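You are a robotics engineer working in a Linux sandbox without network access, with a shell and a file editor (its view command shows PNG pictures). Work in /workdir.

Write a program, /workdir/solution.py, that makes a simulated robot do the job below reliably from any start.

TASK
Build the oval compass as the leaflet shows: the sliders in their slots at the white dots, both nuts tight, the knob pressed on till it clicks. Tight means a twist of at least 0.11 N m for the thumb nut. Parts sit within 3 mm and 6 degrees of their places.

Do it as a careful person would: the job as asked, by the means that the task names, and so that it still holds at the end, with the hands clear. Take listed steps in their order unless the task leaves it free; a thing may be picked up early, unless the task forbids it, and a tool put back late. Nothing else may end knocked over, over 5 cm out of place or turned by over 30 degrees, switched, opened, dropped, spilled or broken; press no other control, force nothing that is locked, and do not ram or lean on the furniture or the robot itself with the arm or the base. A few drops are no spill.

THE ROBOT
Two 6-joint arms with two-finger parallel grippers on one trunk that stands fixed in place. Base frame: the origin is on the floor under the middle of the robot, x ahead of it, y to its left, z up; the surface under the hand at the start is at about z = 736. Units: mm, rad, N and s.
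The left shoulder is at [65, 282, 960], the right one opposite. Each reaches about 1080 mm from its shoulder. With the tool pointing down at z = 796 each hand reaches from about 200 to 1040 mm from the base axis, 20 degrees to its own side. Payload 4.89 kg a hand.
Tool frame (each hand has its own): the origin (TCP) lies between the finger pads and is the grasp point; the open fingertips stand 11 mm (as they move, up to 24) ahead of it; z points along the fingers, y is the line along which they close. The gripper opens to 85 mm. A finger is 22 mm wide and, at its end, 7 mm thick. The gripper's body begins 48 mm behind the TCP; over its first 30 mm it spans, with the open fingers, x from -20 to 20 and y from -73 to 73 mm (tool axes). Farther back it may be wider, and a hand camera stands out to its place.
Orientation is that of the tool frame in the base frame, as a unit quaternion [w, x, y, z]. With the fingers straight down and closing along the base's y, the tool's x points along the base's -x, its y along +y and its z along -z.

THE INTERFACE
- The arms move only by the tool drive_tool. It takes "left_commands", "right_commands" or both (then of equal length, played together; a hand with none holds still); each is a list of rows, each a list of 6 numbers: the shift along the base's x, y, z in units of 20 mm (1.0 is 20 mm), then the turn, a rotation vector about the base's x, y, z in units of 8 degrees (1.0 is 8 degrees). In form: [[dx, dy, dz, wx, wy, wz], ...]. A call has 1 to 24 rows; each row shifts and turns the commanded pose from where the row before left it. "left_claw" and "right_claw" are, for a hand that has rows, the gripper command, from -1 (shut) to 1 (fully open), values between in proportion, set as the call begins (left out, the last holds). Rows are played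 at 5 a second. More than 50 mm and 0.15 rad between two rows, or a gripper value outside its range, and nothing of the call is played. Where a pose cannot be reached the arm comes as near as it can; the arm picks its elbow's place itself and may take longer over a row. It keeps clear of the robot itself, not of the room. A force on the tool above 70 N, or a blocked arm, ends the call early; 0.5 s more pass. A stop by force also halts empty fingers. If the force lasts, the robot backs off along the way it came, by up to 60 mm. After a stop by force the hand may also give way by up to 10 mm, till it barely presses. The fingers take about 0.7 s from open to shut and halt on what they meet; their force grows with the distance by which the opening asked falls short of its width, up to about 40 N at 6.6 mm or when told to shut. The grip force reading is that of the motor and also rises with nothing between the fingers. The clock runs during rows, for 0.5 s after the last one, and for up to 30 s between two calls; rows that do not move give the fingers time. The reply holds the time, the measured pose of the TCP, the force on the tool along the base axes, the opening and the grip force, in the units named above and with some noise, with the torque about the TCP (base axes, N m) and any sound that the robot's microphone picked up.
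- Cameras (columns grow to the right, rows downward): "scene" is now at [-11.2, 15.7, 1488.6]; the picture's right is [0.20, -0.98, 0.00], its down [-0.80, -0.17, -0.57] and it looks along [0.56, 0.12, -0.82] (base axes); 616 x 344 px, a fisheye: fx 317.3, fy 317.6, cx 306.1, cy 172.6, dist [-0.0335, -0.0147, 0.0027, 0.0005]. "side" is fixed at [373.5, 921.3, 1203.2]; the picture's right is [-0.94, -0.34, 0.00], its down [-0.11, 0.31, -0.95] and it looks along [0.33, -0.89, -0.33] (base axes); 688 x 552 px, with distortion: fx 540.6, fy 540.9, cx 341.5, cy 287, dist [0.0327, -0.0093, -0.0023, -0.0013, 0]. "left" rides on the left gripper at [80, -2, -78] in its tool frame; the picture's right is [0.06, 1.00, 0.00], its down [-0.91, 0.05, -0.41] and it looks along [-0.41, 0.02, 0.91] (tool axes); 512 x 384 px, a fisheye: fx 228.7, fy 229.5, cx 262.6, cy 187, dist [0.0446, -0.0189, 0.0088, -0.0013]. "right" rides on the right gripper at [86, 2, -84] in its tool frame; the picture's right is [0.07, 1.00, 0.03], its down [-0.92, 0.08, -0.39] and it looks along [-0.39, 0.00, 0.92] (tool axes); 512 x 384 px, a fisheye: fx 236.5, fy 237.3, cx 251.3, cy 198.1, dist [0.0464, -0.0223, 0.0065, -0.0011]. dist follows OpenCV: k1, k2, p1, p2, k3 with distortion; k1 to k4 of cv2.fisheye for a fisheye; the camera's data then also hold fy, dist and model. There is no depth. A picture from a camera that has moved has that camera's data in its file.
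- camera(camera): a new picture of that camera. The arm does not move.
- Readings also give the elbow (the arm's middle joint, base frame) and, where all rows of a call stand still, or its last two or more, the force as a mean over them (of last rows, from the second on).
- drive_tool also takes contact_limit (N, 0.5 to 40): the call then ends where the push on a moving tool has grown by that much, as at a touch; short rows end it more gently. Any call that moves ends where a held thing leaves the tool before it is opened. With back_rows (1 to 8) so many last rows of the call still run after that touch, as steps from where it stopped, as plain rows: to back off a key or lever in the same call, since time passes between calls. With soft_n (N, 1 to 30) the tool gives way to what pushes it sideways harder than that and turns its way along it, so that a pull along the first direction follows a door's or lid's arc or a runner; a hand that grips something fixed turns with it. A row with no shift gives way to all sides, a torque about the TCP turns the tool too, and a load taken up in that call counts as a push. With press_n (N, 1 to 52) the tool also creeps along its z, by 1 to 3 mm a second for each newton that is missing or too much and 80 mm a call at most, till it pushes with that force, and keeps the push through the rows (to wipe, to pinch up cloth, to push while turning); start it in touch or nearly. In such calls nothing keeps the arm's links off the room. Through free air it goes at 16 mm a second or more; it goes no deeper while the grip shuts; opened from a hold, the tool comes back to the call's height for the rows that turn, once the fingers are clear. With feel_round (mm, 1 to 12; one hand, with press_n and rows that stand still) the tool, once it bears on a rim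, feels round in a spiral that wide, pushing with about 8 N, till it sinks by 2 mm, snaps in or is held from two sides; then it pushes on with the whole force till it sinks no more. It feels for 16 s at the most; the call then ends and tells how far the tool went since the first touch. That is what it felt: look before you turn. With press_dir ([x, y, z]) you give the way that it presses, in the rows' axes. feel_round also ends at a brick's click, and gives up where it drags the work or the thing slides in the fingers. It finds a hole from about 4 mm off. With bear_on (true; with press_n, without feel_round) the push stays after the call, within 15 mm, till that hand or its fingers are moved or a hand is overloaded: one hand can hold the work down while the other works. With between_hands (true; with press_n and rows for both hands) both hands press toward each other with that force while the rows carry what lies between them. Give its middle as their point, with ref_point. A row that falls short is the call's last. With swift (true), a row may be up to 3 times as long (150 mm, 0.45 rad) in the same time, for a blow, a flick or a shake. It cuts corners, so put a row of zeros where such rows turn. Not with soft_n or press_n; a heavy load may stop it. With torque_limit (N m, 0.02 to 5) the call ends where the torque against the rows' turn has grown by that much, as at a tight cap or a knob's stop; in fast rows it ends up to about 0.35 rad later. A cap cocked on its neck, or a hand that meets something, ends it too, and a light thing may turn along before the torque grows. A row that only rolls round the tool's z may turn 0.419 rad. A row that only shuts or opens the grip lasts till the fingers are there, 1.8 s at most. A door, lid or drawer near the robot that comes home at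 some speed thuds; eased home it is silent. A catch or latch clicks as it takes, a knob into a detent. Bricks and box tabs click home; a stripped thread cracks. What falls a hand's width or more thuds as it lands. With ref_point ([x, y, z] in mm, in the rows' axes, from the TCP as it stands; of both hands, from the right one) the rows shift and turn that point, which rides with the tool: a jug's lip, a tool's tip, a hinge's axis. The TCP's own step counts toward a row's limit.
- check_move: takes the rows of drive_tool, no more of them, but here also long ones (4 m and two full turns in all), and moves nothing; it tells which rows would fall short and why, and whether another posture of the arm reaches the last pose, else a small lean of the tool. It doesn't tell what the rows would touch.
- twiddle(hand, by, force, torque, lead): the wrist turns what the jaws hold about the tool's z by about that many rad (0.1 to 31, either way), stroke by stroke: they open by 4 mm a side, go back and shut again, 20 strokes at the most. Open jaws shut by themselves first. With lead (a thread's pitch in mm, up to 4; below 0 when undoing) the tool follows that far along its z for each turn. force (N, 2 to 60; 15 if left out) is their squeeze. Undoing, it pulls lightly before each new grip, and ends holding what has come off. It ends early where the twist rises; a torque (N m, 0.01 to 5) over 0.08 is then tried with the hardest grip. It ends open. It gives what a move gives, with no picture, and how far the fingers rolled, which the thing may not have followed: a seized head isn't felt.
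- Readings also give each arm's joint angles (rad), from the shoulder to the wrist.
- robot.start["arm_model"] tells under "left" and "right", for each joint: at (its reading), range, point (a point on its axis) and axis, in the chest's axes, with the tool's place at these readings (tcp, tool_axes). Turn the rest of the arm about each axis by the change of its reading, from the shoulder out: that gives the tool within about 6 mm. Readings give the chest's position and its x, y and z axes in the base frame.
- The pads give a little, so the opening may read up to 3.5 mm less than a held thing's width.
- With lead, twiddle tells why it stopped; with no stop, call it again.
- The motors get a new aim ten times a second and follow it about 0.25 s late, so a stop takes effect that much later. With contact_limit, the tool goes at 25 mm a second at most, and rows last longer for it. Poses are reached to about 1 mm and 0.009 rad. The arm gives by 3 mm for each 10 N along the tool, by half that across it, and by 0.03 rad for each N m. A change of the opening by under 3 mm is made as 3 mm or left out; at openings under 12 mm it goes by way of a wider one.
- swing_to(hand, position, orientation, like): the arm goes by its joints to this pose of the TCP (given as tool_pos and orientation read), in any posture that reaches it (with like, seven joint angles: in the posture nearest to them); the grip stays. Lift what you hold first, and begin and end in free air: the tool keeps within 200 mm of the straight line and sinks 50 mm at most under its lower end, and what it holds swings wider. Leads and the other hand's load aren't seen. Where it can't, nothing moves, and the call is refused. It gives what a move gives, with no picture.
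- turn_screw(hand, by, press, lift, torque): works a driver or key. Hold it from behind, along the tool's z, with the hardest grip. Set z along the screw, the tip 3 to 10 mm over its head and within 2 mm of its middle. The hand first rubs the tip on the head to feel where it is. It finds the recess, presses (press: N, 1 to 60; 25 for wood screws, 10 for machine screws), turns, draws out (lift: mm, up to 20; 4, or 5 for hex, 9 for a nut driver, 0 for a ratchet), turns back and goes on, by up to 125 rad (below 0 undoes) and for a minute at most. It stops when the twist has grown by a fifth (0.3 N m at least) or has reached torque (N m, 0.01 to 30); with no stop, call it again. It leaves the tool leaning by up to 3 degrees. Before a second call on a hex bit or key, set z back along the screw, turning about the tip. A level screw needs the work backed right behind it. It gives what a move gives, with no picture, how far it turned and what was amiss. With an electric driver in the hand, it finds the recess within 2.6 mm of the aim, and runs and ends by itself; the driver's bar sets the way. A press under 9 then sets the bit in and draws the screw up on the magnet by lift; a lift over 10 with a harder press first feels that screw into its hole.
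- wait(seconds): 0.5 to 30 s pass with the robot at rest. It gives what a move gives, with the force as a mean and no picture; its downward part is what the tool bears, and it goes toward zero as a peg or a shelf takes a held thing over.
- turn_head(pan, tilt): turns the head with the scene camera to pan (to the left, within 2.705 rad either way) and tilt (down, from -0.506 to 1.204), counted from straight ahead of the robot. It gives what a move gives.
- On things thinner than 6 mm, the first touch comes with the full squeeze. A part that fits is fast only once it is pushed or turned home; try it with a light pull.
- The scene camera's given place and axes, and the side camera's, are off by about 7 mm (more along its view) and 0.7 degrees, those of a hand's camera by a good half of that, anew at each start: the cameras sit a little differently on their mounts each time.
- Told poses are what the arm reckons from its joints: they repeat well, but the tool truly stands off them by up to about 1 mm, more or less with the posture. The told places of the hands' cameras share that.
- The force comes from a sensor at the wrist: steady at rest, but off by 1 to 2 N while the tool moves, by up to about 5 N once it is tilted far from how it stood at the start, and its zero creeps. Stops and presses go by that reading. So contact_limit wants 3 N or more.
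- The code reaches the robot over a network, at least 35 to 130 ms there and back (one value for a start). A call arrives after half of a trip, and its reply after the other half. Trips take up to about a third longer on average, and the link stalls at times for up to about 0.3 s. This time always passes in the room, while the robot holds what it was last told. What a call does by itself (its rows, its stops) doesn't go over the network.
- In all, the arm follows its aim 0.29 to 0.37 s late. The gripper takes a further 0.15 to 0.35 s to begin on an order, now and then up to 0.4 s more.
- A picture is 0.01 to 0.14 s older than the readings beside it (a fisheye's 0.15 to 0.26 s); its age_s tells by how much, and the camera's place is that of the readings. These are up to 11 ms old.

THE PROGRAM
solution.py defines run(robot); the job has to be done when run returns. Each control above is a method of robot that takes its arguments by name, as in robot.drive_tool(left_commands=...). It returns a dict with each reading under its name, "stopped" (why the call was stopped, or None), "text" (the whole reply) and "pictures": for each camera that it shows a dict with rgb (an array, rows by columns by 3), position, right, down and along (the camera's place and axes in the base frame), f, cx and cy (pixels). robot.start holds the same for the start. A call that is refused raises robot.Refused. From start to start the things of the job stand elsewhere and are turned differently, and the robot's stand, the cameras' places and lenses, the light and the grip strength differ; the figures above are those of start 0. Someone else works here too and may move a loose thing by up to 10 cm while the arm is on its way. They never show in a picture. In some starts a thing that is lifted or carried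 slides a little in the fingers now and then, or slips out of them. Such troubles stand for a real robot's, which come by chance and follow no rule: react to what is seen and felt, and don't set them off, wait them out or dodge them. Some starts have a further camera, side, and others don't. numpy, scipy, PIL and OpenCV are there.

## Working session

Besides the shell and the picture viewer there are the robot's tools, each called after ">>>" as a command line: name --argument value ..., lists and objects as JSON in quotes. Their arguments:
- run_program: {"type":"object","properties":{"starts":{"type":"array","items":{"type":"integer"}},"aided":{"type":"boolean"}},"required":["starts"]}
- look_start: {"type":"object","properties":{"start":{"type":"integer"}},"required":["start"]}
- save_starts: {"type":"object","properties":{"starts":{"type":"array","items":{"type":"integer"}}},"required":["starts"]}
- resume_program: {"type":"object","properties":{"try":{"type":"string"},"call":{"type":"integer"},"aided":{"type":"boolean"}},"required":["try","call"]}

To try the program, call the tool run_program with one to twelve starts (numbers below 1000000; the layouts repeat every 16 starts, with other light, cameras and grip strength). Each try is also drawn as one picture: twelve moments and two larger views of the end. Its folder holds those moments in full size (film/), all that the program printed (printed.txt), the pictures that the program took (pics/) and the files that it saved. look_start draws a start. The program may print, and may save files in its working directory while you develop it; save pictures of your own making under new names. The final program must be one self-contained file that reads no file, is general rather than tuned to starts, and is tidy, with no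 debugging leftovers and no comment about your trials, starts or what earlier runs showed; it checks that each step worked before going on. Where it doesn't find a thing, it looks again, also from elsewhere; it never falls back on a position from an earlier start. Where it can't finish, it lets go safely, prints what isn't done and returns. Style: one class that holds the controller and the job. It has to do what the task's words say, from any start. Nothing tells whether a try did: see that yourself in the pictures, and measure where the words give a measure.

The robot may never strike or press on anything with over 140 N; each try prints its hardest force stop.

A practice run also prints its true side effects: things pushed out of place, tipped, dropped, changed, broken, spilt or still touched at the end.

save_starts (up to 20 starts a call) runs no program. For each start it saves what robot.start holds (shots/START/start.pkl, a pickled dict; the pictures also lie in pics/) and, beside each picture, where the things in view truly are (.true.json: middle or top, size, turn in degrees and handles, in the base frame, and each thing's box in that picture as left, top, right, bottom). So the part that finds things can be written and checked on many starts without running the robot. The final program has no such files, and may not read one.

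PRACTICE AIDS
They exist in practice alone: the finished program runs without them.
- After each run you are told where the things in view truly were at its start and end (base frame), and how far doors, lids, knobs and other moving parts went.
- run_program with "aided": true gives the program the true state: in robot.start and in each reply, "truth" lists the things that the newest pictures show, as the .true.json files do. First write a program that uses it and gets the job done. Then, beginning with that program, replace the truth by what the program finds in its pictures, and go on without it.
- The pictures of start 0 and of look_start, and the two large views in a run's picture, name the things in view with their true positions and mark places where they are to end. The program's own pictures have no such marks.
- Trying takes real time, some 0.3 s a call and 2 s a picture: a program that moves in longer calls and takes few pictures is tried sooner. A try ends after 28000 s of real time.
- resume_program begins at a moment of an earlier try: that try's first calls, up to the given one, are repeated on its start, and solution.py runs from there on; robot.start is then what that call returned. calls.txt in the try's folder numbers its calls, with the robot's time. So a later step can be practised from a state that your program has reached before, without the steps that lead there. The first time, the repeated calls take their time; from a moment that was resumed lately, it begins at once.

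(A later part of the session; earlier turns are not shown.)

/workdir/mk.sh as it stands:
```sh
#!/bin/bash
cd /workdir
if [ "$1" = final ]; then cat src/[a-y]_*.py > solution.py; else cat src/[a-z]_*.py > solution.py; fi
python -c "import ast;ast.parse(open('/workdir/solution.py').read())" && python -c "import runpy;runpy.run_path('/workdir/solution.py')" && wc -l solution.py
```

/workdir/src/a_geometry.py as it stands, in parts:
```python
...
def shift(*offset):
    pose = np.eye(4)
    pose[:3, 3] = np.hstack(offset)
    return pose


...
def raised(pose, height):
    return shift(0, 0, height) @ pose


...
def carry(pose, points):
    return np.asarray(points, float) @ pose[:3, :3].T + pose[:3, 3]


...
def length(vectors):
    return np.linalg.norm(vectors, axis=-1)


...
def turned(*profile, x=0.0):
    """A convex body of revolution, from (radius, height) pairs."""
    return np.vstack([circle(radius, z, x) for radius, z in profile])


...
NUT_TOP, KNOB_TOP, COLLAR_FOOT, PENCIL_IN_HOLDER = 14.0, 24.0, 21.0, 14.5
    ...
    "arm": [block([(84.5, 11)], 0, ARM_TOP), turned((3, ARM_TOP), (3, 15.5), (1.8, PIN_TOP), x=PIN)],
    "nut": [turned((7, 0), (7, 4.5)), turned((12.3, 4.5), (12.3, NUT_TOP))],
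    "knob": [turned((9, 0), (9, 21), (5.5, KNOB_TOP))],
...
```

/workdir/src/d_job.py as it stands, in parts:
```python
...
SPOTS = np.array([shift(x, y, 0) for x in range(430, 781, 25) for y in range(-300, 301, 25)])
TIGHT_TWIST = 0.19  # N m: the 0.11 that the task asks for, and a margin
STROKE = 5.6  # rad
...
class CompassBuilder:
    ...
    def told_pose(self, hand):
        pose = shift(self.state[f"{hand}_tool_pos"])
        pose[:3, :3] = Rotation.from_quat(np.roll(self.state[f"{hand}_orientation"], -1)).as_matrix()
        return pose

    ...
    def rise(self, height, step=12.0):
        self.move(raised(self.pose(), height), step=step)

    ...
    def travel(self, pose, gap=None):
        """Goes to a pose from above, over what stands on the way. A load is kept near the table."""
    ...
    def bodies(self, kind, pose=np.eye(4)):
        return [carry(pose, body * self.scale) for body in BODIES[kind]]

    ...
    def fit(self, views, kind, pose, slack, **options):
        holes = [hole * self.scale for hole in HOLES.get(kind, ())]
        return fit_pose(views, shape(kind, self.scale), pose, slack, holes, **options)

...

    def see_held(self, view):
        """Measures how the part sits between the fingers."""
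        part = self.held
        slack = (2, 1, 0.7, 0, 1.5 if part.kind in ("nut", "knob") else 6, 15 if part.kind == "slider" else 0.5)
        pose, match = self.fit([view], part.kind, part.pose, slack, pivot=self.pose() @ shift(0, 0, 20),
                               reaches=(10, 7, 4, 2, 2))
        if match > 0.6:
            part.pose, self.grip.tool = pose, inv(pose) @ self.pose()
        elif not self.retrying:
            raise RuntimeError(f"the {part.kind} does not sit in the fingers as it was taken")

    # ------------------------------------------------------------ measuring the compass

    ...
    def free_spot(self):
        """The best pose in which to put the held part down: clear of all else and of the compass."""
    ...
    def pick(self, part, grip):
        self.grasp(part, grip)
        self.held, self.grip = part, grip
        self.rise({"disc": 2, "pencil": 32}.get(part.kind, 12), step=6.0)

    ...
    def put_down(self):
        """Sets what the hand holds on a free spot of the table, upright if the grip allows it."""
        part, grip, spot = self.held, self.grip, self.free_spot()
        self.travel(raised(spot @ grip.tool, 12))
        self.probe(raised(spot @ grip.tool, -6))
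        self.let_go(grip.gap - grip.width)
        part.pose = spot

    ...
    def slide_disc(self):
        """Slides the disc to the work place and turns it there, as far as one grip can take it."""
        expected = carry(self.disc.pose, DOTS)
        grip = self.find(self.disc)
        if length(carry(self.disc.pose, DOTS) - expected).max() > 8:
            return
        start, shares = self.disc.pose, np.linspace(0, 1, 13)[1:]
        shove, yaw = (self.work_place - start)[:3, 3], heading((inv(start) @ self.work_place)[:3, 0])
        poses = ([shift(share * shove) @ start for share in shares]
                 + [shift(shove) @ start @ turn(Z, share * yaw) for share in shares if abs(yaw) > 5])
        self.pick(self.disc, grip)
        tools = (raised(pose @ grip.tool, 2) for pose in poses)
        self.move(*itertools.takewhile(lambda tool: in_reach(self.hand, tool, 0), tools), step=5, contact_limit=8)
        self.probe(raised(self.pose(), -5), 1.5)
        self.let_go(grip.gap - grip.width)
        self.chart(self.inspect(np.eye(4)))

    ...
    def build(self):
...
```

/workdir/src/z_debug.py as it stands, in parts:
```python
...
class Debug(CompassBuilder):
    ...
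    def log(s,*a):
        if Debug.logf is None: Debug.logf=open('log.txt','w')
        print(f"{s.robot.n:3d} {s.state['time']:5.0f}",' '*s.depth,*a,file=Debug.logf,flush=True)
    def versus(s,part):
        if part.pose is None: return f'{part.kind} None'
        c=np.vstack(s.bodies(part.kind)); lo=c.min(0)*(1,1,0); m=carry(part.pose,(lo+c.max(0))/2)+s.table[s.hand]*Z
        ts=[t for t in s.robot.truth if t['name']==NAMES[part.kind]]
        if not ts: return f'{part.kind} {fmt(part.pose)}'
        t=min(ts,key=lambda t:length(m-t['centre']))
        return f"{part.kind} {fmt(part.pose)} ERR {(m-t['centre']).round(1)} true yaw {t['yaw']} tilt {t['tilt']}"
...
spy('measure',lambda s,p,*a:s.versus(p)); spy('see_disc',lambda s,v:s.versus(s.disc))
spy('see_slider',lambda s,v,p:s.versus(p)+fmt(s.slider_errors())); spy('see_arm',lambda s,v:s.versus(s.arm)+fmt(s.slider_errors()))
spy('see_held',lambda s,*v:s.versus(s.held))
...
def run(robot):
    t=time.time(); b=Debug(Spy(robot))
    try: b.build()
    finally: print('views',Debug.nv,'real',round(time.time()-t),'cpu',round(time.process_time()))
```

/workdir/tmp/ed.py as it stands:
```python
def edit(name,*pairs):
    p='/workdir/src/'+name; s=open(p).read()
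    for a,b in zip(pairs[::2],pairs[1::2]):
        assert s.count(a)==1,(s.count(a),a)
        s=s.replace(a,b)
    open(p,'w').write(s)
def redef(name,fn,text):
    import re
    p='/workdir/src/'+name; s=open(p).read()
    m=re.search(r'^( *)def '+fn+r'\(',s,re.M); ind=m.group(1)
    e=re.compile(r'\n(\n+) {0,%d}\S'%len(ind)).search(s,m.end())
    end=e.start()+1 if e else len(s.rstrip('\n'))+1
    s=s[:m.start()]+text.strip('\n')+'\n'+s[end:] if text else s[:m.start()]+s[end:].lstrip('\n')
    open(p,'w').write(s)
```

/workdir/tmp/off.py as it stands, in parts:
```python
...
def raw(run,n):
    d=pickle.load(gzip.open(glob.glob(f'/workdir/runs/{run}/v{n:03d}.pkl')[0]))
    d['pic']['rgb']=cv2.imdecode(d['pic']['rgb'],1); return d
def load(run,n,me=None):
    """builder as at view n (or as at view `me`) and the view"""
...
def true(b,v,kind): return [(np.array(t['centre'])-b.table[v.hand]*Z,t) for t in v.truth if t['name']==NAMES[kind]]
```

```bash
cd /workdir && cat > tmp/e.py <<'E'
exec(open('tmp/ed.py').read())
edit('z_debug.py',"lambda s,v,p:s.versus(p)+","lambda s,v,p,*a:s.versus(p)+",
"    try: b.build()\n","    try: b.build()\n    except Exception: b.log(traceback.format_exc()); print('CRASH',traceback.format_exc()[-300:])\n")
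E
python tmp/e.py; ./mk.sh; grep -n -B9 "RAISED" runs/023_start12/log.txt | head -14 | sed -E 's/ +/ /g' | cut -c1-220; echo; grep -E "measure|RAISED" runs/023_start4/log.txt | sed -E 's/ +/ /g; s/\(sight.*\)\) ->/->/' | cut -c1-200; echo;  grep -E "see_disc|RAISED" runs/023_start10/log.txt | sed -E 's/ +/ /g' | cut -c1-150; grep -h -B1 "see_held" runs/023_start*/log.txt | grep -v '^--' | sed -E 's/ +/ /g; s/fit .*slider, (<[^>]*>).*->/\1 ->/; s/.*see_held.*ERR/ERR/' | paste - - | cut -c1-200
```

```text
1751 solution.py
102-110 231 drive 11 None {'contact_limit': 4} <[ 788.7 -213.3 36.8] h131.1 t179.7> F [0.3, 0.4, 1.1] M -0.01 gap 18.4 
103-110 231 probe (<[ 788.5 -214. 36.6] h131.0 t180.0>, 3.00) -> 0.70 
104-111 233 drive 2 0 {} <[ 788.7 -213.3 36.8] h131.1 t179.7> F [0.2, 0.3, 1.1] M -0.02 gap 5.6 
105-111 233 grasp (slider, grip(lean 0 cost 0.0 direct True at [ 0.4 -0. 12.8])) -> None 
106-115 243 snap v41 right <[663.8 190. 78.7] h-158.3 t179.7>
107-115 243 fit ((v41), disc, <[602.5 176.8 0. ] h-68.5 t0.0>, (5, 5, 0, 0, 0, 0)) -> (<[602.4 176.5 -0. ] h-68.5 t0.0>, 1.00) 
108-115 243 see_disc (v41) -> True disc <[602.4 176.4 -0. ] h-68.4 t0.0> ERR [ 0.4 -0.6 -0.2] true yaw -68.0 tilt 0
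109-115 243 fit ((v41), slider, <[664.3 190.2 41.9] h-158.3 t0.3>, (2, 1, 0.70, 0, 6, 15)) -> (<[660.5 188.6 42. ] h-160.2 t1.4>, 0.91) 
110-115 243 see_held (v41) -> None slider <[660.5 188.6 42. ] h-160.2 t1.4> ERR [-4.1 -2.3 10.3] true yaw 19.0 tilt 0
111:119 252 align (<[535.7 150.3 57.4] h-156.6 t178.3>) RAISED the arm does not reach its aim
112:119 252 insert (<[535.7 150.3 45.1] h-156.6 t178.3>, 8.31) RAISED the arm does not reach its aim
113:119 252 fit_slider (0) RAISED the arm does not reach its aim

 40 80 measure (nut, (v17, v18), -> True nut <[796.8 108.4 -0. ] h171.7 t0.0> ERR [-0.2 -0.6 0. ] true yaw -39.0 tilt 0
105 216 measure (slider, (v39, v40), -> True slider <[ 848.8 -106.9 -0. ] h138.5 t0.0> ERR [-0.2 -0.9 -0.2] true yaw 139.0 tilt 0
108 225 grasp (slider, grip(lean 0 cost 0.0 direct True at [ 0. 0. 10.5])) RAISED the jaws did not close on the slider
108 225 fit_slider (0) RAISED the jaws did not close on the slider
114 234 measure (slider, (v41, v42), -> True slider <[827.4 -19.6 -0. ] h142.4 t0.0> ERR [ 0.4 -0.6 -0.2] true yaw 142.0 tilt 0

 38 74 see_disc (v16) -> True disc <[819.7 1.5 0. ] h-106.0 t0.0> ERR [-0.3 -0.5 -0.6] true yaw -106.0 tilt 0
 40 85 see_disc (v17) -> True disc <[819.5 1.7 0. ] h-106.1 t0.0> ERR [-0.5 -0.3 -0.6] true yaw -106.0 tilt 0
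 43 92 grasp (disc, grip(lean 0 cost 0.0 direct False at [-30. 0. 6.8])) RAISED the fingers met something on their way to the disc
 43 92 slide_disc () RAISED the fingers met something on their way to the disc
 43 92 lay_out_disc () RAISED the fingers met something on their way to the disc
 47 99 see_disc (v18) -> True disc <[870.9 19.8 0. ] h-107.4 t0.0> ERR [-0.1 -0.2 -0.6] true yaw -107.0 tilt 0
 49 102 see_disc (v19) -> True disc <[870.7 20. 0. ] h-107.4 t0.0> ERR [-0.3 -0. -0.6] true yaw -107.0 tilt 0
 51 104 see_disc (v20) -> True disc <[871.2 20. 0. ] h-107.4 t0.0> ERR [ 0.2 -0. -0.6] true yaw -107.0 tilt 0
 65 136 see_disc (v21) -> True disc <[705.9 48.7 0. ] h-107.5 t0.0> ERR [-0.1 0.7 -0.6] true yaw -107.0 tilt 0
 95 192 see_disc (v32) -> True disc <[705.9 48.6 -0. ] h-107.5 t0.0> ERR [-0.1 0.6 -0.4] true yaw -107.0 tilt 0
115 230 see_disc (v41) -> True disc <[706.9 48. 0. ] h-107.4 t0.0> ERR [ 0.9 -0. 0.1] true yaw -107.0 tilt 0
125 253 see_disc (v44) -> True disc <[706.8 48.2 -0. ] h-107.5 t0.0> ERR [0.8 0.2 0.1] true yaw -107.0 tilt 0
137 276 see_disc (v45) -> True disc <[706.6 48.4 -0. ] h-107.8 t0.0> ERR [ 0.6 -0.6 0.1] true yaw -108.0 tilt 0
128 282 <[778.1 9.8 39.4] h147.4 t0.5> -> (<[778.2 9.8 39.6] h148.1 t0.3>, 0.98) 	ERR [ 0.3 -0.3 -0.5] true yaw 148.0 tilt 1
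127 264 <[638.8 227.9 42.1] h-102.7 t0.1> -> (<[638.9 228.1 42.1] h-102.8 t0.8>, 1.00) 	ERR [-0.1 -0.1 0.2] true yaw 77.0 tilt 0
125 253 <[760.4 25.5 43.4] h162.9 t0.3> -> (<[760.8 25.4 43.4] h163.2 t0.6>, 0.93) 	ERR [ 0.6 -0.7 0.5] true yaw 162.0 tilt 0
112 236 <[687.8 76.6 40.3] h-45.0 t0.2> -> (<[688.1 76. 40.4] h-40.6 t0.2>, 0.86) 	ERR [ 0.1 -1. -0. ] true yaw 143.0 tilt 0
115 243 <[664.3 190.2 41.9] h-158.3 t0.3> -> (<[660.5 188.6 42. ] h-160.2 t1.4>, 0.91) 	ERR [-4.1 -2.3 10.3] true yaw 19.0 tilt 0
134 283 <[663.5 189.5 41.6] h21.2 t0.3> -> (<[663.8 189.5 41.6] h21.6 t0.7>, 0.91) 	ERR [ 0.6 -0.5 -0.1] true yaw -159.0 tilt 0
115 242 <[711.2 130. 42. ] h20.9 t0.2> -> (<[711.7 130. 42. ] h20.6 t1.5>, 0.82) 	ERR [ 0.3 -0.1 0.3] true yaw -159.0 tilt 0
113 243 <[548.7 147.9 40.7] h-4.2 t0.3> -> (<[548.3 147.8 40.7] h2.9 t0.9>, 1.00) 	ERR [-1.5 0.8 0.9] true yaw 4.0 tilt 1
120 249 <[746.6 104.5 40.3] h-159.9 t0.3> -> (<[746.8 104.6 40.3] h-160.1 t0.8>, 1.00) 	ERR [ 0.6 -0.4 0.2] true yaw -160.0 tilt 0
125 264 <[678.1 104.9 39.8] h-101.3 t0.3> -> (<[678.2 105.4 39.8] h-100.5 t1.2>, 0.90) 	ERR [-0.9 0.1 0.3] true yaw 79.0 tilt 0
117 245 <[756.7 50.3 40.5] h-119.0 t0.1> -> (<[756.5 50.4 40.5] h-119.8 t1.0>, 0.94) 	ERR [ 0.4 -0.8 -0.9] true yaw 61.0 tilt 0
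109 223 <[750.5 3.9 42.5] h133.3 t0.3> -> (<[751.1 3.5 42.5] h133.5 t0.9>, 0.87) 	ERR [-0. 0.7 0.7] true yaw -47.0 tilt 1
112 233 <[602.1 178.5 40. ] h-118.3 t0.3> -> (<[602.4 179.1 40.1] h-109.9 t0.4>, 0.97) 	ERR [-0.7 1. -0.1] true yaw 73.0 tilt 0
```

```bash
cd /workdir && sed -n 112,126p runs/023_start12/calls.txt | cut -c1-260; tmp/lg 023_start12 119 140 "fit |sight_part" 150; cat > tmp/t6.py <<'E'
exec(open('tmp/off.py').read())
b,v=load('023_start12',41); print(b.state['text'][:900]); print(raw('023_start12',41)['pic']['position'],carry(b.told_pose(b.hand),b.eye[b.hand]))
E
python tmp/t6.py
```

```text
112 234.5 s drive_tool
113 240.0 s drive_tool
114 243.3 s drive_tool
115 243.4 s camera
116 247.5 s drive_tool
117 249.0 s drive_tool
118 250.5 s drive_tool
119 252.2 s drive_tool
120 255.7 s drive_tool
121 256.8 s drive_tool
122 258.3 s drive_tool
123 260.0 s drive_tool
124 262.7 s drive_tool
125 262.7 s camera
126 265.4 s drive_tool
119 252 align (<[535.7 150.3 57.4] h-156.6 t178.3>) RAISED the arm does not reach its aim
119 252 insert (<[535.7 150.3 45.1] h-156.6 t178.3>, 8.31) RAISED the arm does not reach its aim
119 252 fit_slider (0) RAISED the arm does not reach its aim
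119 252 free_spot () -> <[505. 50. 0.] h-150.0 t0.0> 
121 257 drive 6 c4 <[508.6 50.1 40.4] h-147.9 t178.4> F [0.5, -0.2, 1.5] M -0.01 gap 5.6 TOUCH
121 257 probe (<[507.2 51.5 30.8] h-148.1 t178.3>) -> 9.81 
123 260 put_down () -> None 
123 260 recover () -> None 
125 263 snap v42 right <[520.6 161.4 123.8] h-145.7 t166.2>
127 265 snap v43 right <[583.6 98.5 82.2] h-145.7 t179.6>
127 265 measure (slider, (v42, v43), (sight(0.93 [517. 53. 15.]), sight(0.99 [517. 54. 15.]))) -> True slider <[516.8 54.3 -0.] h122.2 t0.0> ERR [-0.2
127 265 choose_grip (slider, <[533.3 149.2 8.3] h-158.4 t0.0>) -> (right, grip(lean 0 cost 0.0 direct True at [0. 0. 12.6])) 
129 273 drive 11 c4 <[517. 54. 37.2] h-57.7 t179.9> F [0.3, -0.3, 1.0] M -0.03 gap 18.0 
129 273 probe (<[516.8 54.3 36.6] h-57.8 t180.0>, 3.00) -> 0.71 
130 275 drive 2 0 {} <[517. 54. 37.3] h-57.7 t179.9> F [0.0, -0.5, 1.3] M -0.02 gap 5.6 
130 275 grasp (slider, grip(lean 0 cost 0.0 direct True at [-0.4 0. 13.3])) -> None 
134 283 snap v44 right <[663. 189.4 78.9] h-158.8 t179.7>
134 283 see_disc (v44) -> True disc <[602.7 176.6 -0.] h-68.5 t0.0> ERR [-0.3 -0.4 -0.2] true yaw -68.0 tilt 0
134 283 see_held (v44) -> None slider <[663.8 189.5 41.6] h21.6 t0.7> ERR [0.6 -0.5 -0.1] true yaw -159.0 tilt 0
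138 292 align (<[533.3 149.4 57.9] h-158.9 t179.5>) -> None off 0.87
139 295 drive 14 c4 <[532.9 149.2 45.6] h-159.0 t179.3> F [-0.1, 0.4, 1.6] M -0.01 gap 5.6 TOUCH
139 295 probe (<[533.3 149.4 39.6] h-158.9 t179.5>, 1.50) -> 5.99 
139 295 insert (<[533.3 149.4 45.6] h-158.9 t179.5>, 8.31) -> True 
time: 243.3
left_tool_pos: [459.5, 539.6, 1011.8]
left_orientation: [0.0, 0.0, 1.0, 0.0]
left_ft_force: [0.5, -0.4, 0.5]
left_mean force: [0.59, -0.37, 0.38]
left_moment: [0.05, 0.06, -0.01]
left_finger_gap: 29.9
left_finger_force: 0.1
left_joint angles: [-0.618, -0.182, 0.0, 2.075, 1.892, 1.571, -0.618]
left_elbow: [1.2, 370.1, 1378.0]
right_tool_pos: [663.8, 190.0, 810.2]
right_orientation: [0.002, -0.188, 0.982, 0.001]
right_ft_force: [0.5, 0.5, 0.2]
right_mean force: [0.27, 0.21, 0.43]
right_moment: [-0.08, 0.07, -0.04]
right_finger_gap: 5.6
right_finger_force: 36.3
right_joint angles: [0.634, 1.065, 0.0, 0.799, 1.868, 1.571, 0.255]
right_elbow: [356.0, -194.1, 1166.0]
right joints allow a turn about the tool's z of: [2.793, -3.316]
chest position: [0.2, 0.0, 960.1]
chest axes: [[1.0, 0.0, 0.0], [0.0, 1.0, 0.0], [0.0, 0.0, 1.0]]
head pan, tilt: [-0.211, 0.96]
[583.3 157.3 892.9] [583.02960728 157.25146773 892.42485813]
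```

```bash
cd /workdir && cat > tmp/t6.py <<'E'
exec(open('tmp/off.py').read())
import re
for run in sorted(sum((glob.glob('runs/'+a) for a in sys.argv[1:]),[])):
    for n in re.findall(r'see_held \(v(\d+)',open(run+'/log.txt').read()):
        b,v=load(run[5:],int(n)); part=b.held; txt=''
        ts=true(b,v,part.kind)
        if not ts: continue
        c=np.vstack(b.bodies(part.kind)); mid=(c.min(0)*(1,1,0)+c.max(0))/2
        t=min(ts,key=lambda t:length(t[0]-carry(part.pose,mid)))[0]; R=b.pose()[:3,:3]
        for sx,sz in((2,.7),(1,10),(2,10)):
            slack = (sx, 1, sz, 0, 1.5 if part.kind in ("nut", "knob") else 6, 15 if part.kind == "slider" else 0.5)
            pose, match = b.fit([v], part.kind, part.pose, slack, pivot=b.pose() @ shift(0, 0, 20),reaches=(12,9,6,4, 2, 2))
            txt+=f" | {((carry(pose,mid)-t)@R).round(1)} {match:.2f} mv {length((pose-part.pose)[:3,3]):.1f}"
        print(run[14:],n,part.kind,((carry(part.pose,mid)-t)@R).round(1),txt)
E
python tmp/t6.py '023*'
```

```text
0 43 slider [-0.3 -0.2  0.7]  | [-0.4 -0.1  0.5] 0.98 mv 0.2 | [-0.1 -0.1  0. ] 1.00 mv 0.6 | [-0.1 -0.1  0.1] 1.00 mv 0.6
1 43 slider [ 0.1  0.2 -0.2]  | [ 0.1  0.1 -0.2] 1.00 mv 0.2 | [ 0.2  0.1 -0.3] 1.00 mv 0.2 | [ 0.3  0.1 -0.5] 1.00 mv 0.3
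10 44 slider [-0.6 -0.4 -0.5]  | [-0.8 -0.5 -0.5] 0.93 mv 0.4 | [-0.6 -0.5 -0.7] 0.93 mv 0.3 | [-0.7 -0.5 -0.5] 0.93 mv 0.3
11 41 slider [-0.1 -0.5  0.1]  | [-0.8 -0.7  0. ] 0.84 mv 0.7 | [-0.1 -0.7 -1.2] 0.91 mv 1.3 | [-0.  -0.7 -1.3] 0.91 mv 1.4
12 41 slider [  1.   -0.4 -10.2]  | [  4.2  -0.4 -11. ] 0.86 mv 4.3 | [ 1.1 -0.8 -2.6] 0.98 mv 7.6 | [ 1.2 -0.8 -2.8] 0.98 mv 7.4
12 44 slider [-0.3 -0.6  0.1]  | [-0.4 -0.7  0.1] 0.91 mv 0.3 | [-0.3 -0.7  0. ] 0.91 mv 0.2 | [-0.5 -0.7  0.2] 0.91 mv 0.4
13 41 slider [-0.1 -0.1 -0.3]  | [-0.3 -0.2 -0.3] 0.82 mv 0.5 | [-0.2 -0.2 -0.3] 0.82 mv 0.5 | [-0.5 -0.2  0.1] 0.82 mv 0.8
2 41 slider [-1.3 -0.8 -0.9]  | [-1.5 -0.7 -0.9] 1.00 mv 0.4 | [-1.4 -0.7 -1.1] 1.00 mv 0.4 | [-1.5 -0.7 -0.9] 1.00 mv 0.4
4 43 slider [-0.4 -0.6 -0.1]  | [-0.4 -0.6 -0.2] 1.00 mv 0.3 | [-0.3 -0.6 -0.4] 1.00 mv 0.3 | [-0.2 -0.6 -0.6] 1.00 mv 0.4
6 43 slider [ 0.3  0.9 -0.2]  | [ 0.   1.  -0.3] 0.90 mv 0.5 | [ 0.3  1.  -0.6] 0.88 mv 0.5 | [ 0.2  1.  -0.5] 0.88 mv 0.5
7 41 slider [ 0.3 -0.9  0.9]  | [ 0.5 -0.8  0.9] 0.94 mv 0.2 | [ 0.4 -0.8  1.2] 0.94 mv 0.3 | [ 0.5 -0.8  1.1] 0.94 mv 0.2
8 40 slider [ 0.9  0.3 -0.7]  | [ 0.5  0.4 -0.7] 0.87 mv 0.7 | [ 0.8  0.4 -1.1] 0.84 mv 0.7 | [ 0.6  0.4 -0.8] 0.84 mv 0.7
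9 41 slider [0.  1.1 0.2]  | [-0.6  1.1  0.1] 0.97 mv 0.7 | [ 0.2  1.  -1.5] 1.00 mv 1.7 | [ 0.4  1.  -1.8] 1.00 mv 2.1
```

```bash
cd /workdir && python tmp/t6.py '021*' | grep -v slider | cut -c1-130
```

```text
0 46 arm [-0.4  0.7  1.1]  | [-0.9  1.1  1.2] 0.92 mv 0.6 | [-0.9  1.1  1.2] 0.92 mv 0.6 | [-0.9  1.1  1.3] 0.91 mv 0.6
0 53 nut [-0.5  0.6  0.1]  | [-0.1  0.9 -0.5] 1.00 mv 0.8 | [ 0.4  0.9 -1. ] 1.00 mv 1.5 | [ 0.8  0.9 -1.4] 1.00 mv 2.0
0 56 nut [-0.2  0.1  0.2]  | [ 0.6  0.4 -0.3] 1.00 mv 0.9 | [ 0.9  0.5 -0.6] 1.00 mv 1.4 | [ 1.3  0.4 -1.1] 1.00 mv 2.1
0 59 nut [-1.   0.4  0.2]  | [-0.2  0.7 -0.3] 1.00 mv 1.0 | [ 0.1  0.7 -0.7] 1.00 mv 1.4 | [ 0.6  0.7 -1.2] 1.00 mv 2.1
0 62 nut [-0.9  0.   0.8]  | [-0.5  0.2  0.2] 1.00 mv 0.7 | [ 0.1  0.1 -0.5] 1.00 mv 1.6 | [ 0.6  0.1 -1. ] 1.00 mv 2.4
0 65 nut [-0.4  0.   0.6]  | [-0.   0.4  0.1] 1.00 mv 0.7 | [ 0.4  0.4 -0.4] 1.00 mv 1.4 | [ 0.8  0.4 -0.8] 1.00 mv 1.9
0 68 nut [-0.8  0.5  0.6]  | [-0.4  0.6 -0. ] 1.00 mv 0.7 | [ 0.1  0.5 -0.6] 1.00 mv 1.5 | [ 0.5  0.5 -1. ] 1.00 mv 2.1
1 48 arm [0.1 0.4 0.2]  | [ 0.4 -0.1  0.1] 0.91 mv 0.7 | [ 0.5  0.  -0.3] 0.93 mv 0.8 | [ 0.5  0.  -0.3] 0.93 mv 0.8
1 59 nut [ 0.4 -0.5 -0.2]  | [ 0.8 -0.5 -0.7] 1.00 mv 0.6 | [ 1.3 -0.5 -1.3] 1.00 mv 1.4 | [ 1.7 -0.5 -1.8] 1.00 mv 2.0
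1 76 nut [ 0.3  0.4 -0.5]  | [ 0.6  0.3 -1. ] 0.99 mv 0.6 | [ 1.3  0.3 -1.9] 1.00 mv 1.7 | [ 1.8  0.3 -2.4] 1.00 mv 2.5
1 79 nut [ 0.1 -0.4  0.2]  | [ 0.3 -0.5 -0.3] 0.98 mv 0.6 | [ 1.1 -0.4 -1.2] 0.99 mv 1.7 | [ 1.6 -0.4 -1.8] 0.99 mv 2.5
1 82 nut [-0.2  0.  -0.4]  | [-0.2 -0.2 -0.8] 0.96 mv 0.5 | [ 0.7 -0.1 -1.9] 1.00 mv 1.8 | [ 1.2 -0.1 -2.5] 1.00 mv 2.5
1 85 nut [ 0.2 -0.2 -0.3]  | [ 0.6 -0.1 -0.8] 0.98 mv 0.6 | [ 1.2 -0.1 -1.6] 0.99 mv 1.6 | [ 1.7 -0.1 -2.2] 1.00 mv 2.4
1 88 nut [ 0.5 -0.4 -0.1]  | [ 0.6 -0.5 -0.6] 0.99 mv 0.6 | [ 1.5 -0.5 -1.6] 0.99 mv 1.8 | [ 1.9 -0.4 -2.1] 1.00 mv 2.5
3 47 arm [0.6 0.4 0.3]  | [ 0.8  0.5 -0. ] 1.00 mv 0.4 | [ 0.8  0.5 -0. ] 1.00 mv 0.3 | [ 0.9  0.5 -0.1] 1.00 mv 0.4
3 51 nut [ 0.   0.3 -0.2]  | [ 0.   0.1 -0.6] 1.00 mv 0.5 | [ 0.8  0.1 -1.6] 1.00 mv 1.6 | [ 1.3  0.1 -2.2] 1.00 mv 2.4
3 55 nut [ 0.2  0.3 -0.5]  | [ 0.5  0.2 -0.9] 1.00 mv 0.5 | [ 1.   0.2 -1.5] 1.00 mv 1.3 | [ 1.5  0.2 -2.1] 1.00 mv 2.0
3 62 knob [-0.4  0.4 -0.1]  | [-0.2  0.   0.2] 1.00 mv 0.5 | [-0.7 -0.   0.9] 1.00 mv 1.1 | [-0.9  0.   1.1] 1.00 mv 1.4
3 67 pencil [0.  0.3 0.2]  | [ 0.3 -0.   0.2] 1.00 mv 0.3 | [ 0.  -0.   0.6] 1.00 mv 0.5 | [ 0.  -0.   0.6] 1.00 mv 0.5
4 44 arm [-0.8 -0.  -1. ]  | [-0.7 -0.1 -0.7] 0.84 mv 0.3 | [-0.7 -0.1 -0.7] 0.84 mv 0.4 | [-0.7 -0.1 -0.7] 0.84 mv 0.4
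4 48 nut [ 0.8  0.2 -0.7]  | [ 1.1 -0.1 -1. ] 0.93 mv 0.5 | [ 1.3 -0.  -1.3] 0.93 mv 0.8 | [ 1.7 -0.  -1.7] 0.93 mv 1.3
4 51 nut [-0.2  0.  -1. ]  | [ 0.9 -0.3 -1.2] 0.95 mv 1.1 | [ 0.7 -0.3 -1.1] 0.93 mv 0.9 | [ 1.5 -0.3 -2. ] 0.95 mv 2.0
5 48 arm [ 0.7  0.1 -0.2]  | [ 0.1  0.1 -0.4] 0.80 mv 0.6 | [ 0.1  0.1 -0.5] 0.82 mv 0.7 | [ 0.1  0.1 -0.5] 0.82 mv 0.7
5 53 nut [-0.9  0.2  0.1]  | [-0.1  0.2 -0.3] 1.00 mv 0.8 | [ 0.1  0.2 -0.6] 1.00 mv 1.2 | [ 0.7  0.2 -1.3] 1.00 mv 2.1
5 56 nut [ 0.3  0.1 -0.2]  | [-0.5 -0.  -0.7] 1.00 mv 1.0 | [ 0.6 -0.1 -2.1] 1.00 mv 1.9 | [ 0.8 -0.1 -2.2] 1.00 mv 2.1
5 59 nut [ 0.   0.3 -0.1]  | [-0.2  0.3 -0.6] 1.00 mv 0.6 | [ 0.8  0.3 -1.7] 1.00 mv 1.8 | [ 1.1  0.3 -2.2] 1.00 mv 2.4
5 94 nut [-0.6  0.5 -0.7]  | [-0.   0.5 -1.1] 1.00 mv 0.7 | [ 0.3  0.5 -1.5] 1.00 mv 1.2 | [ 0.7  0.4 -2. ] 1.00 mv 1.9
5 101 knob [-0.2  0.5  0. ]  | [-0.4  0.6  0.2] 1.00 mv 0.3 | [-0.7  0.6  0.7] 1.00 mv 0.9 | [-1.2  0.6  1.3] 1.00 mv 1.6
5 138 pencil [ 0.1 -0.1  0.7]  | [-0.   0.1  0.5] 0.98 mv 0.8 | [ 0.4  0.1 -0.3] 0.98 mv 1.7 | [ 0.6  0.1 -0.6] 0.98 mv 1.9
6 58 arm [ 0.9 -0.2 -1. ]  | [ 1.  -0.2 -0.8] 0.94 mv 0.2 | [ 1.  -0.2 -0.7] 0.94 mv 0.3 | [ 1.  -0.2 -0.7] 0.94 mv 0.3
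6 63 nut [ 0.8 -1.1 -0.8]  | [ 1.1 -0.9 -1.3] 1.00 mv 0.6 | [ 1.6 -0.8 -2. ] 1.00 mv 1.5 | [ 2.1 -0.8 -2.5] 1.00 mv 2.2
6 68 nut [ 0.2 -0.3 -0.5]  | [ 0.2 -0.3 -1. ] 1.00 mv 0.6 | [ 1.1 -0.3 -2.2] 1.00 mv 1.9 | [ 1.5 -0.3 -2.7] 1.00 mv 2.6
6 71 nut [-0.4 -0.4  0.1]  | [ 0.2 -0.4 -0.4] 1.00 mv 0.7 | [ 0.7 -0.4 -1. ] 1.00 mv 1.5 | [ 1.2 -0.3 -1.6] 1.00 mv 2.3
6 75 nut [ 0.4 -0.5 -0.4]  | [ 0.3 -0.3 -0.9] 0.98 mv 0.6 | [ 1.2 -0.3 -1.9] 0.98 mv 1.7 | [ 1.6 -0.2 -2.4] 0.98 mv 2.4
6 81 knob [-0.4 -0.3 -0.6]  | [-0.2 -0.3 -0.3] 1.00 mv 0.3 | [-0.7 -0.3  0.3] 1.00 mv 0.9 | [-0.8 -0.3  0.4] 1.00 mv 1.1
6 86 pencil [ 0.2 -0.4  0. ]  | [-0.  -0.3  0. ] 1.00 mv 0.4 | [ 0.1 -0.3 -0.3] 1.00 mv 0.4 | [ 0.1 -0.3 -0.2] 1.00 mv 0.4
7 57 arm [-0.1  0.3 -0.4]  | [0.3 0.2 0.9] 0.89 mv 1.4 | [0.2 0.2 1. ] 0.90 mv 1.5 | [0.3 0.2 1. ] 0.89 mv 1.5
```

```bash
cd /workdir && cat > tmp/e.py <<'E'
exec(open('tmp/ed.py').read())
edit('a_geometry.py','turned((12.3, 4.5), (12.3, NUT_TOP))','turned((12.45, 4.5), (12.45, NUT_TOP))')
redef('d_job.py','see_held','''
    def see_held(self, view):
        """Measures how the part sits between the fingers, where it may have slid or turned."""
        part = self.held
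        slack = (1, 1, 8, 0, 1.5 if part.kind in ("nut", "knob") else 6, 15 if part.kind == "slider" else 0.5)
        pose, match = self.fit([view], part.kind, part.pose, slack, pivot=self.pose() @ shift(0, 0, 20),
                               reaches=(12, 9, 6, 4, 2, 2))
        if match > 0.6:
            part.pose, self.grip.tool = pose, inv(pose) @ self.pose()
        elif not self.retrying:
            raise RuntimeError(f"the {part.kind} does not sit in the fingers as it was taken")
''')
edit('d_job.py','''        """Sets what the hand holds on a free spot of the table, upright if the grip allows it."""
        part, grip, spot = self.held, self.grip, self.free_spot()
        self.travel(raised(spot @ grip.tool, 12))
''','''        """Sets what the hand holds on a free spot of the table, upright if the grip allows it. The
        pencil goes back to where it was taken."""
        part, grip = self.held, self.grip
        spot = grip.pose if part is self.pencil else self.free_spot()
        self.travel(raised(spot @ grip.tool, LIFT.get(part.kind, 12)))
''','''self.rise({"disc": 2, "pencil": 32}.get(part.kind, 12), step=6.0)''','''self.rise(LIFT.get(part.kind, 12), step=6.0)''',
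'''raised(pose @ grip.tool, 2) for''','''raised(pose @ grip.tool, LIFT["disc"]) for''',
'''TIGHT_TWIST =''','''LIFT = {"disc": 2, "pencil": 32}  # enough to slide the one and to draw the other from its holder
TIGHT_TWIST =''')
E
python tmp/e.py; ./mk.sh; python tmp/t6.py '021_start[35]' | grep nut | cut -c1-100
```

```text
1754 solution.py
3 51 nut [ 0.   0.3 -0.2]  | [-0.   0.1 -0.6] 1.00 mv 0.4 | [ 0.5  0.1 -1.1] 1.00 mv 1.1 | [ 0.7  0.
3 55 nut [ 0.2  0.3 -0.5]  | [ 0.4  0.2 -0.8] 1.00 mv 0.3 | [ 0.6  0.2 -1. ] 1.00 mv 0.7 | [ 0.9  0.
5 53 nut [-0.9  0.2  0.1]  | [-0.3  0.2 -0.1] 1.00 mv 0.7 | [-0.3  0.2 -0.1] 1.00 mv 0.7 | [ 0.   0.
5 56 nut [ 0.3  0.1 -0.2]  | [-0.5 -0.  -0.6] 1.00 mv 0.9 | [ 0.2 -0.1 -1.5] 1.00 mv 1.3 | [ 0.2 -0.
5 59 nut [ 0.   0.3 -0.1]  | [-0.2  0.3 -0.5] 1.00 mv 0.5 | [ 0.4  0.3 -1.2] 1.00 mv 1.2 | [ 0.5  0.
5 94 nut [-0.6  0.5 -0.7]  | [-0.2  0.5 -0.9] 1.00 mv 0.5 | [-0.1  0.5 -1. ] 1.00 mv 0.6 | [ 0.1  0.
```

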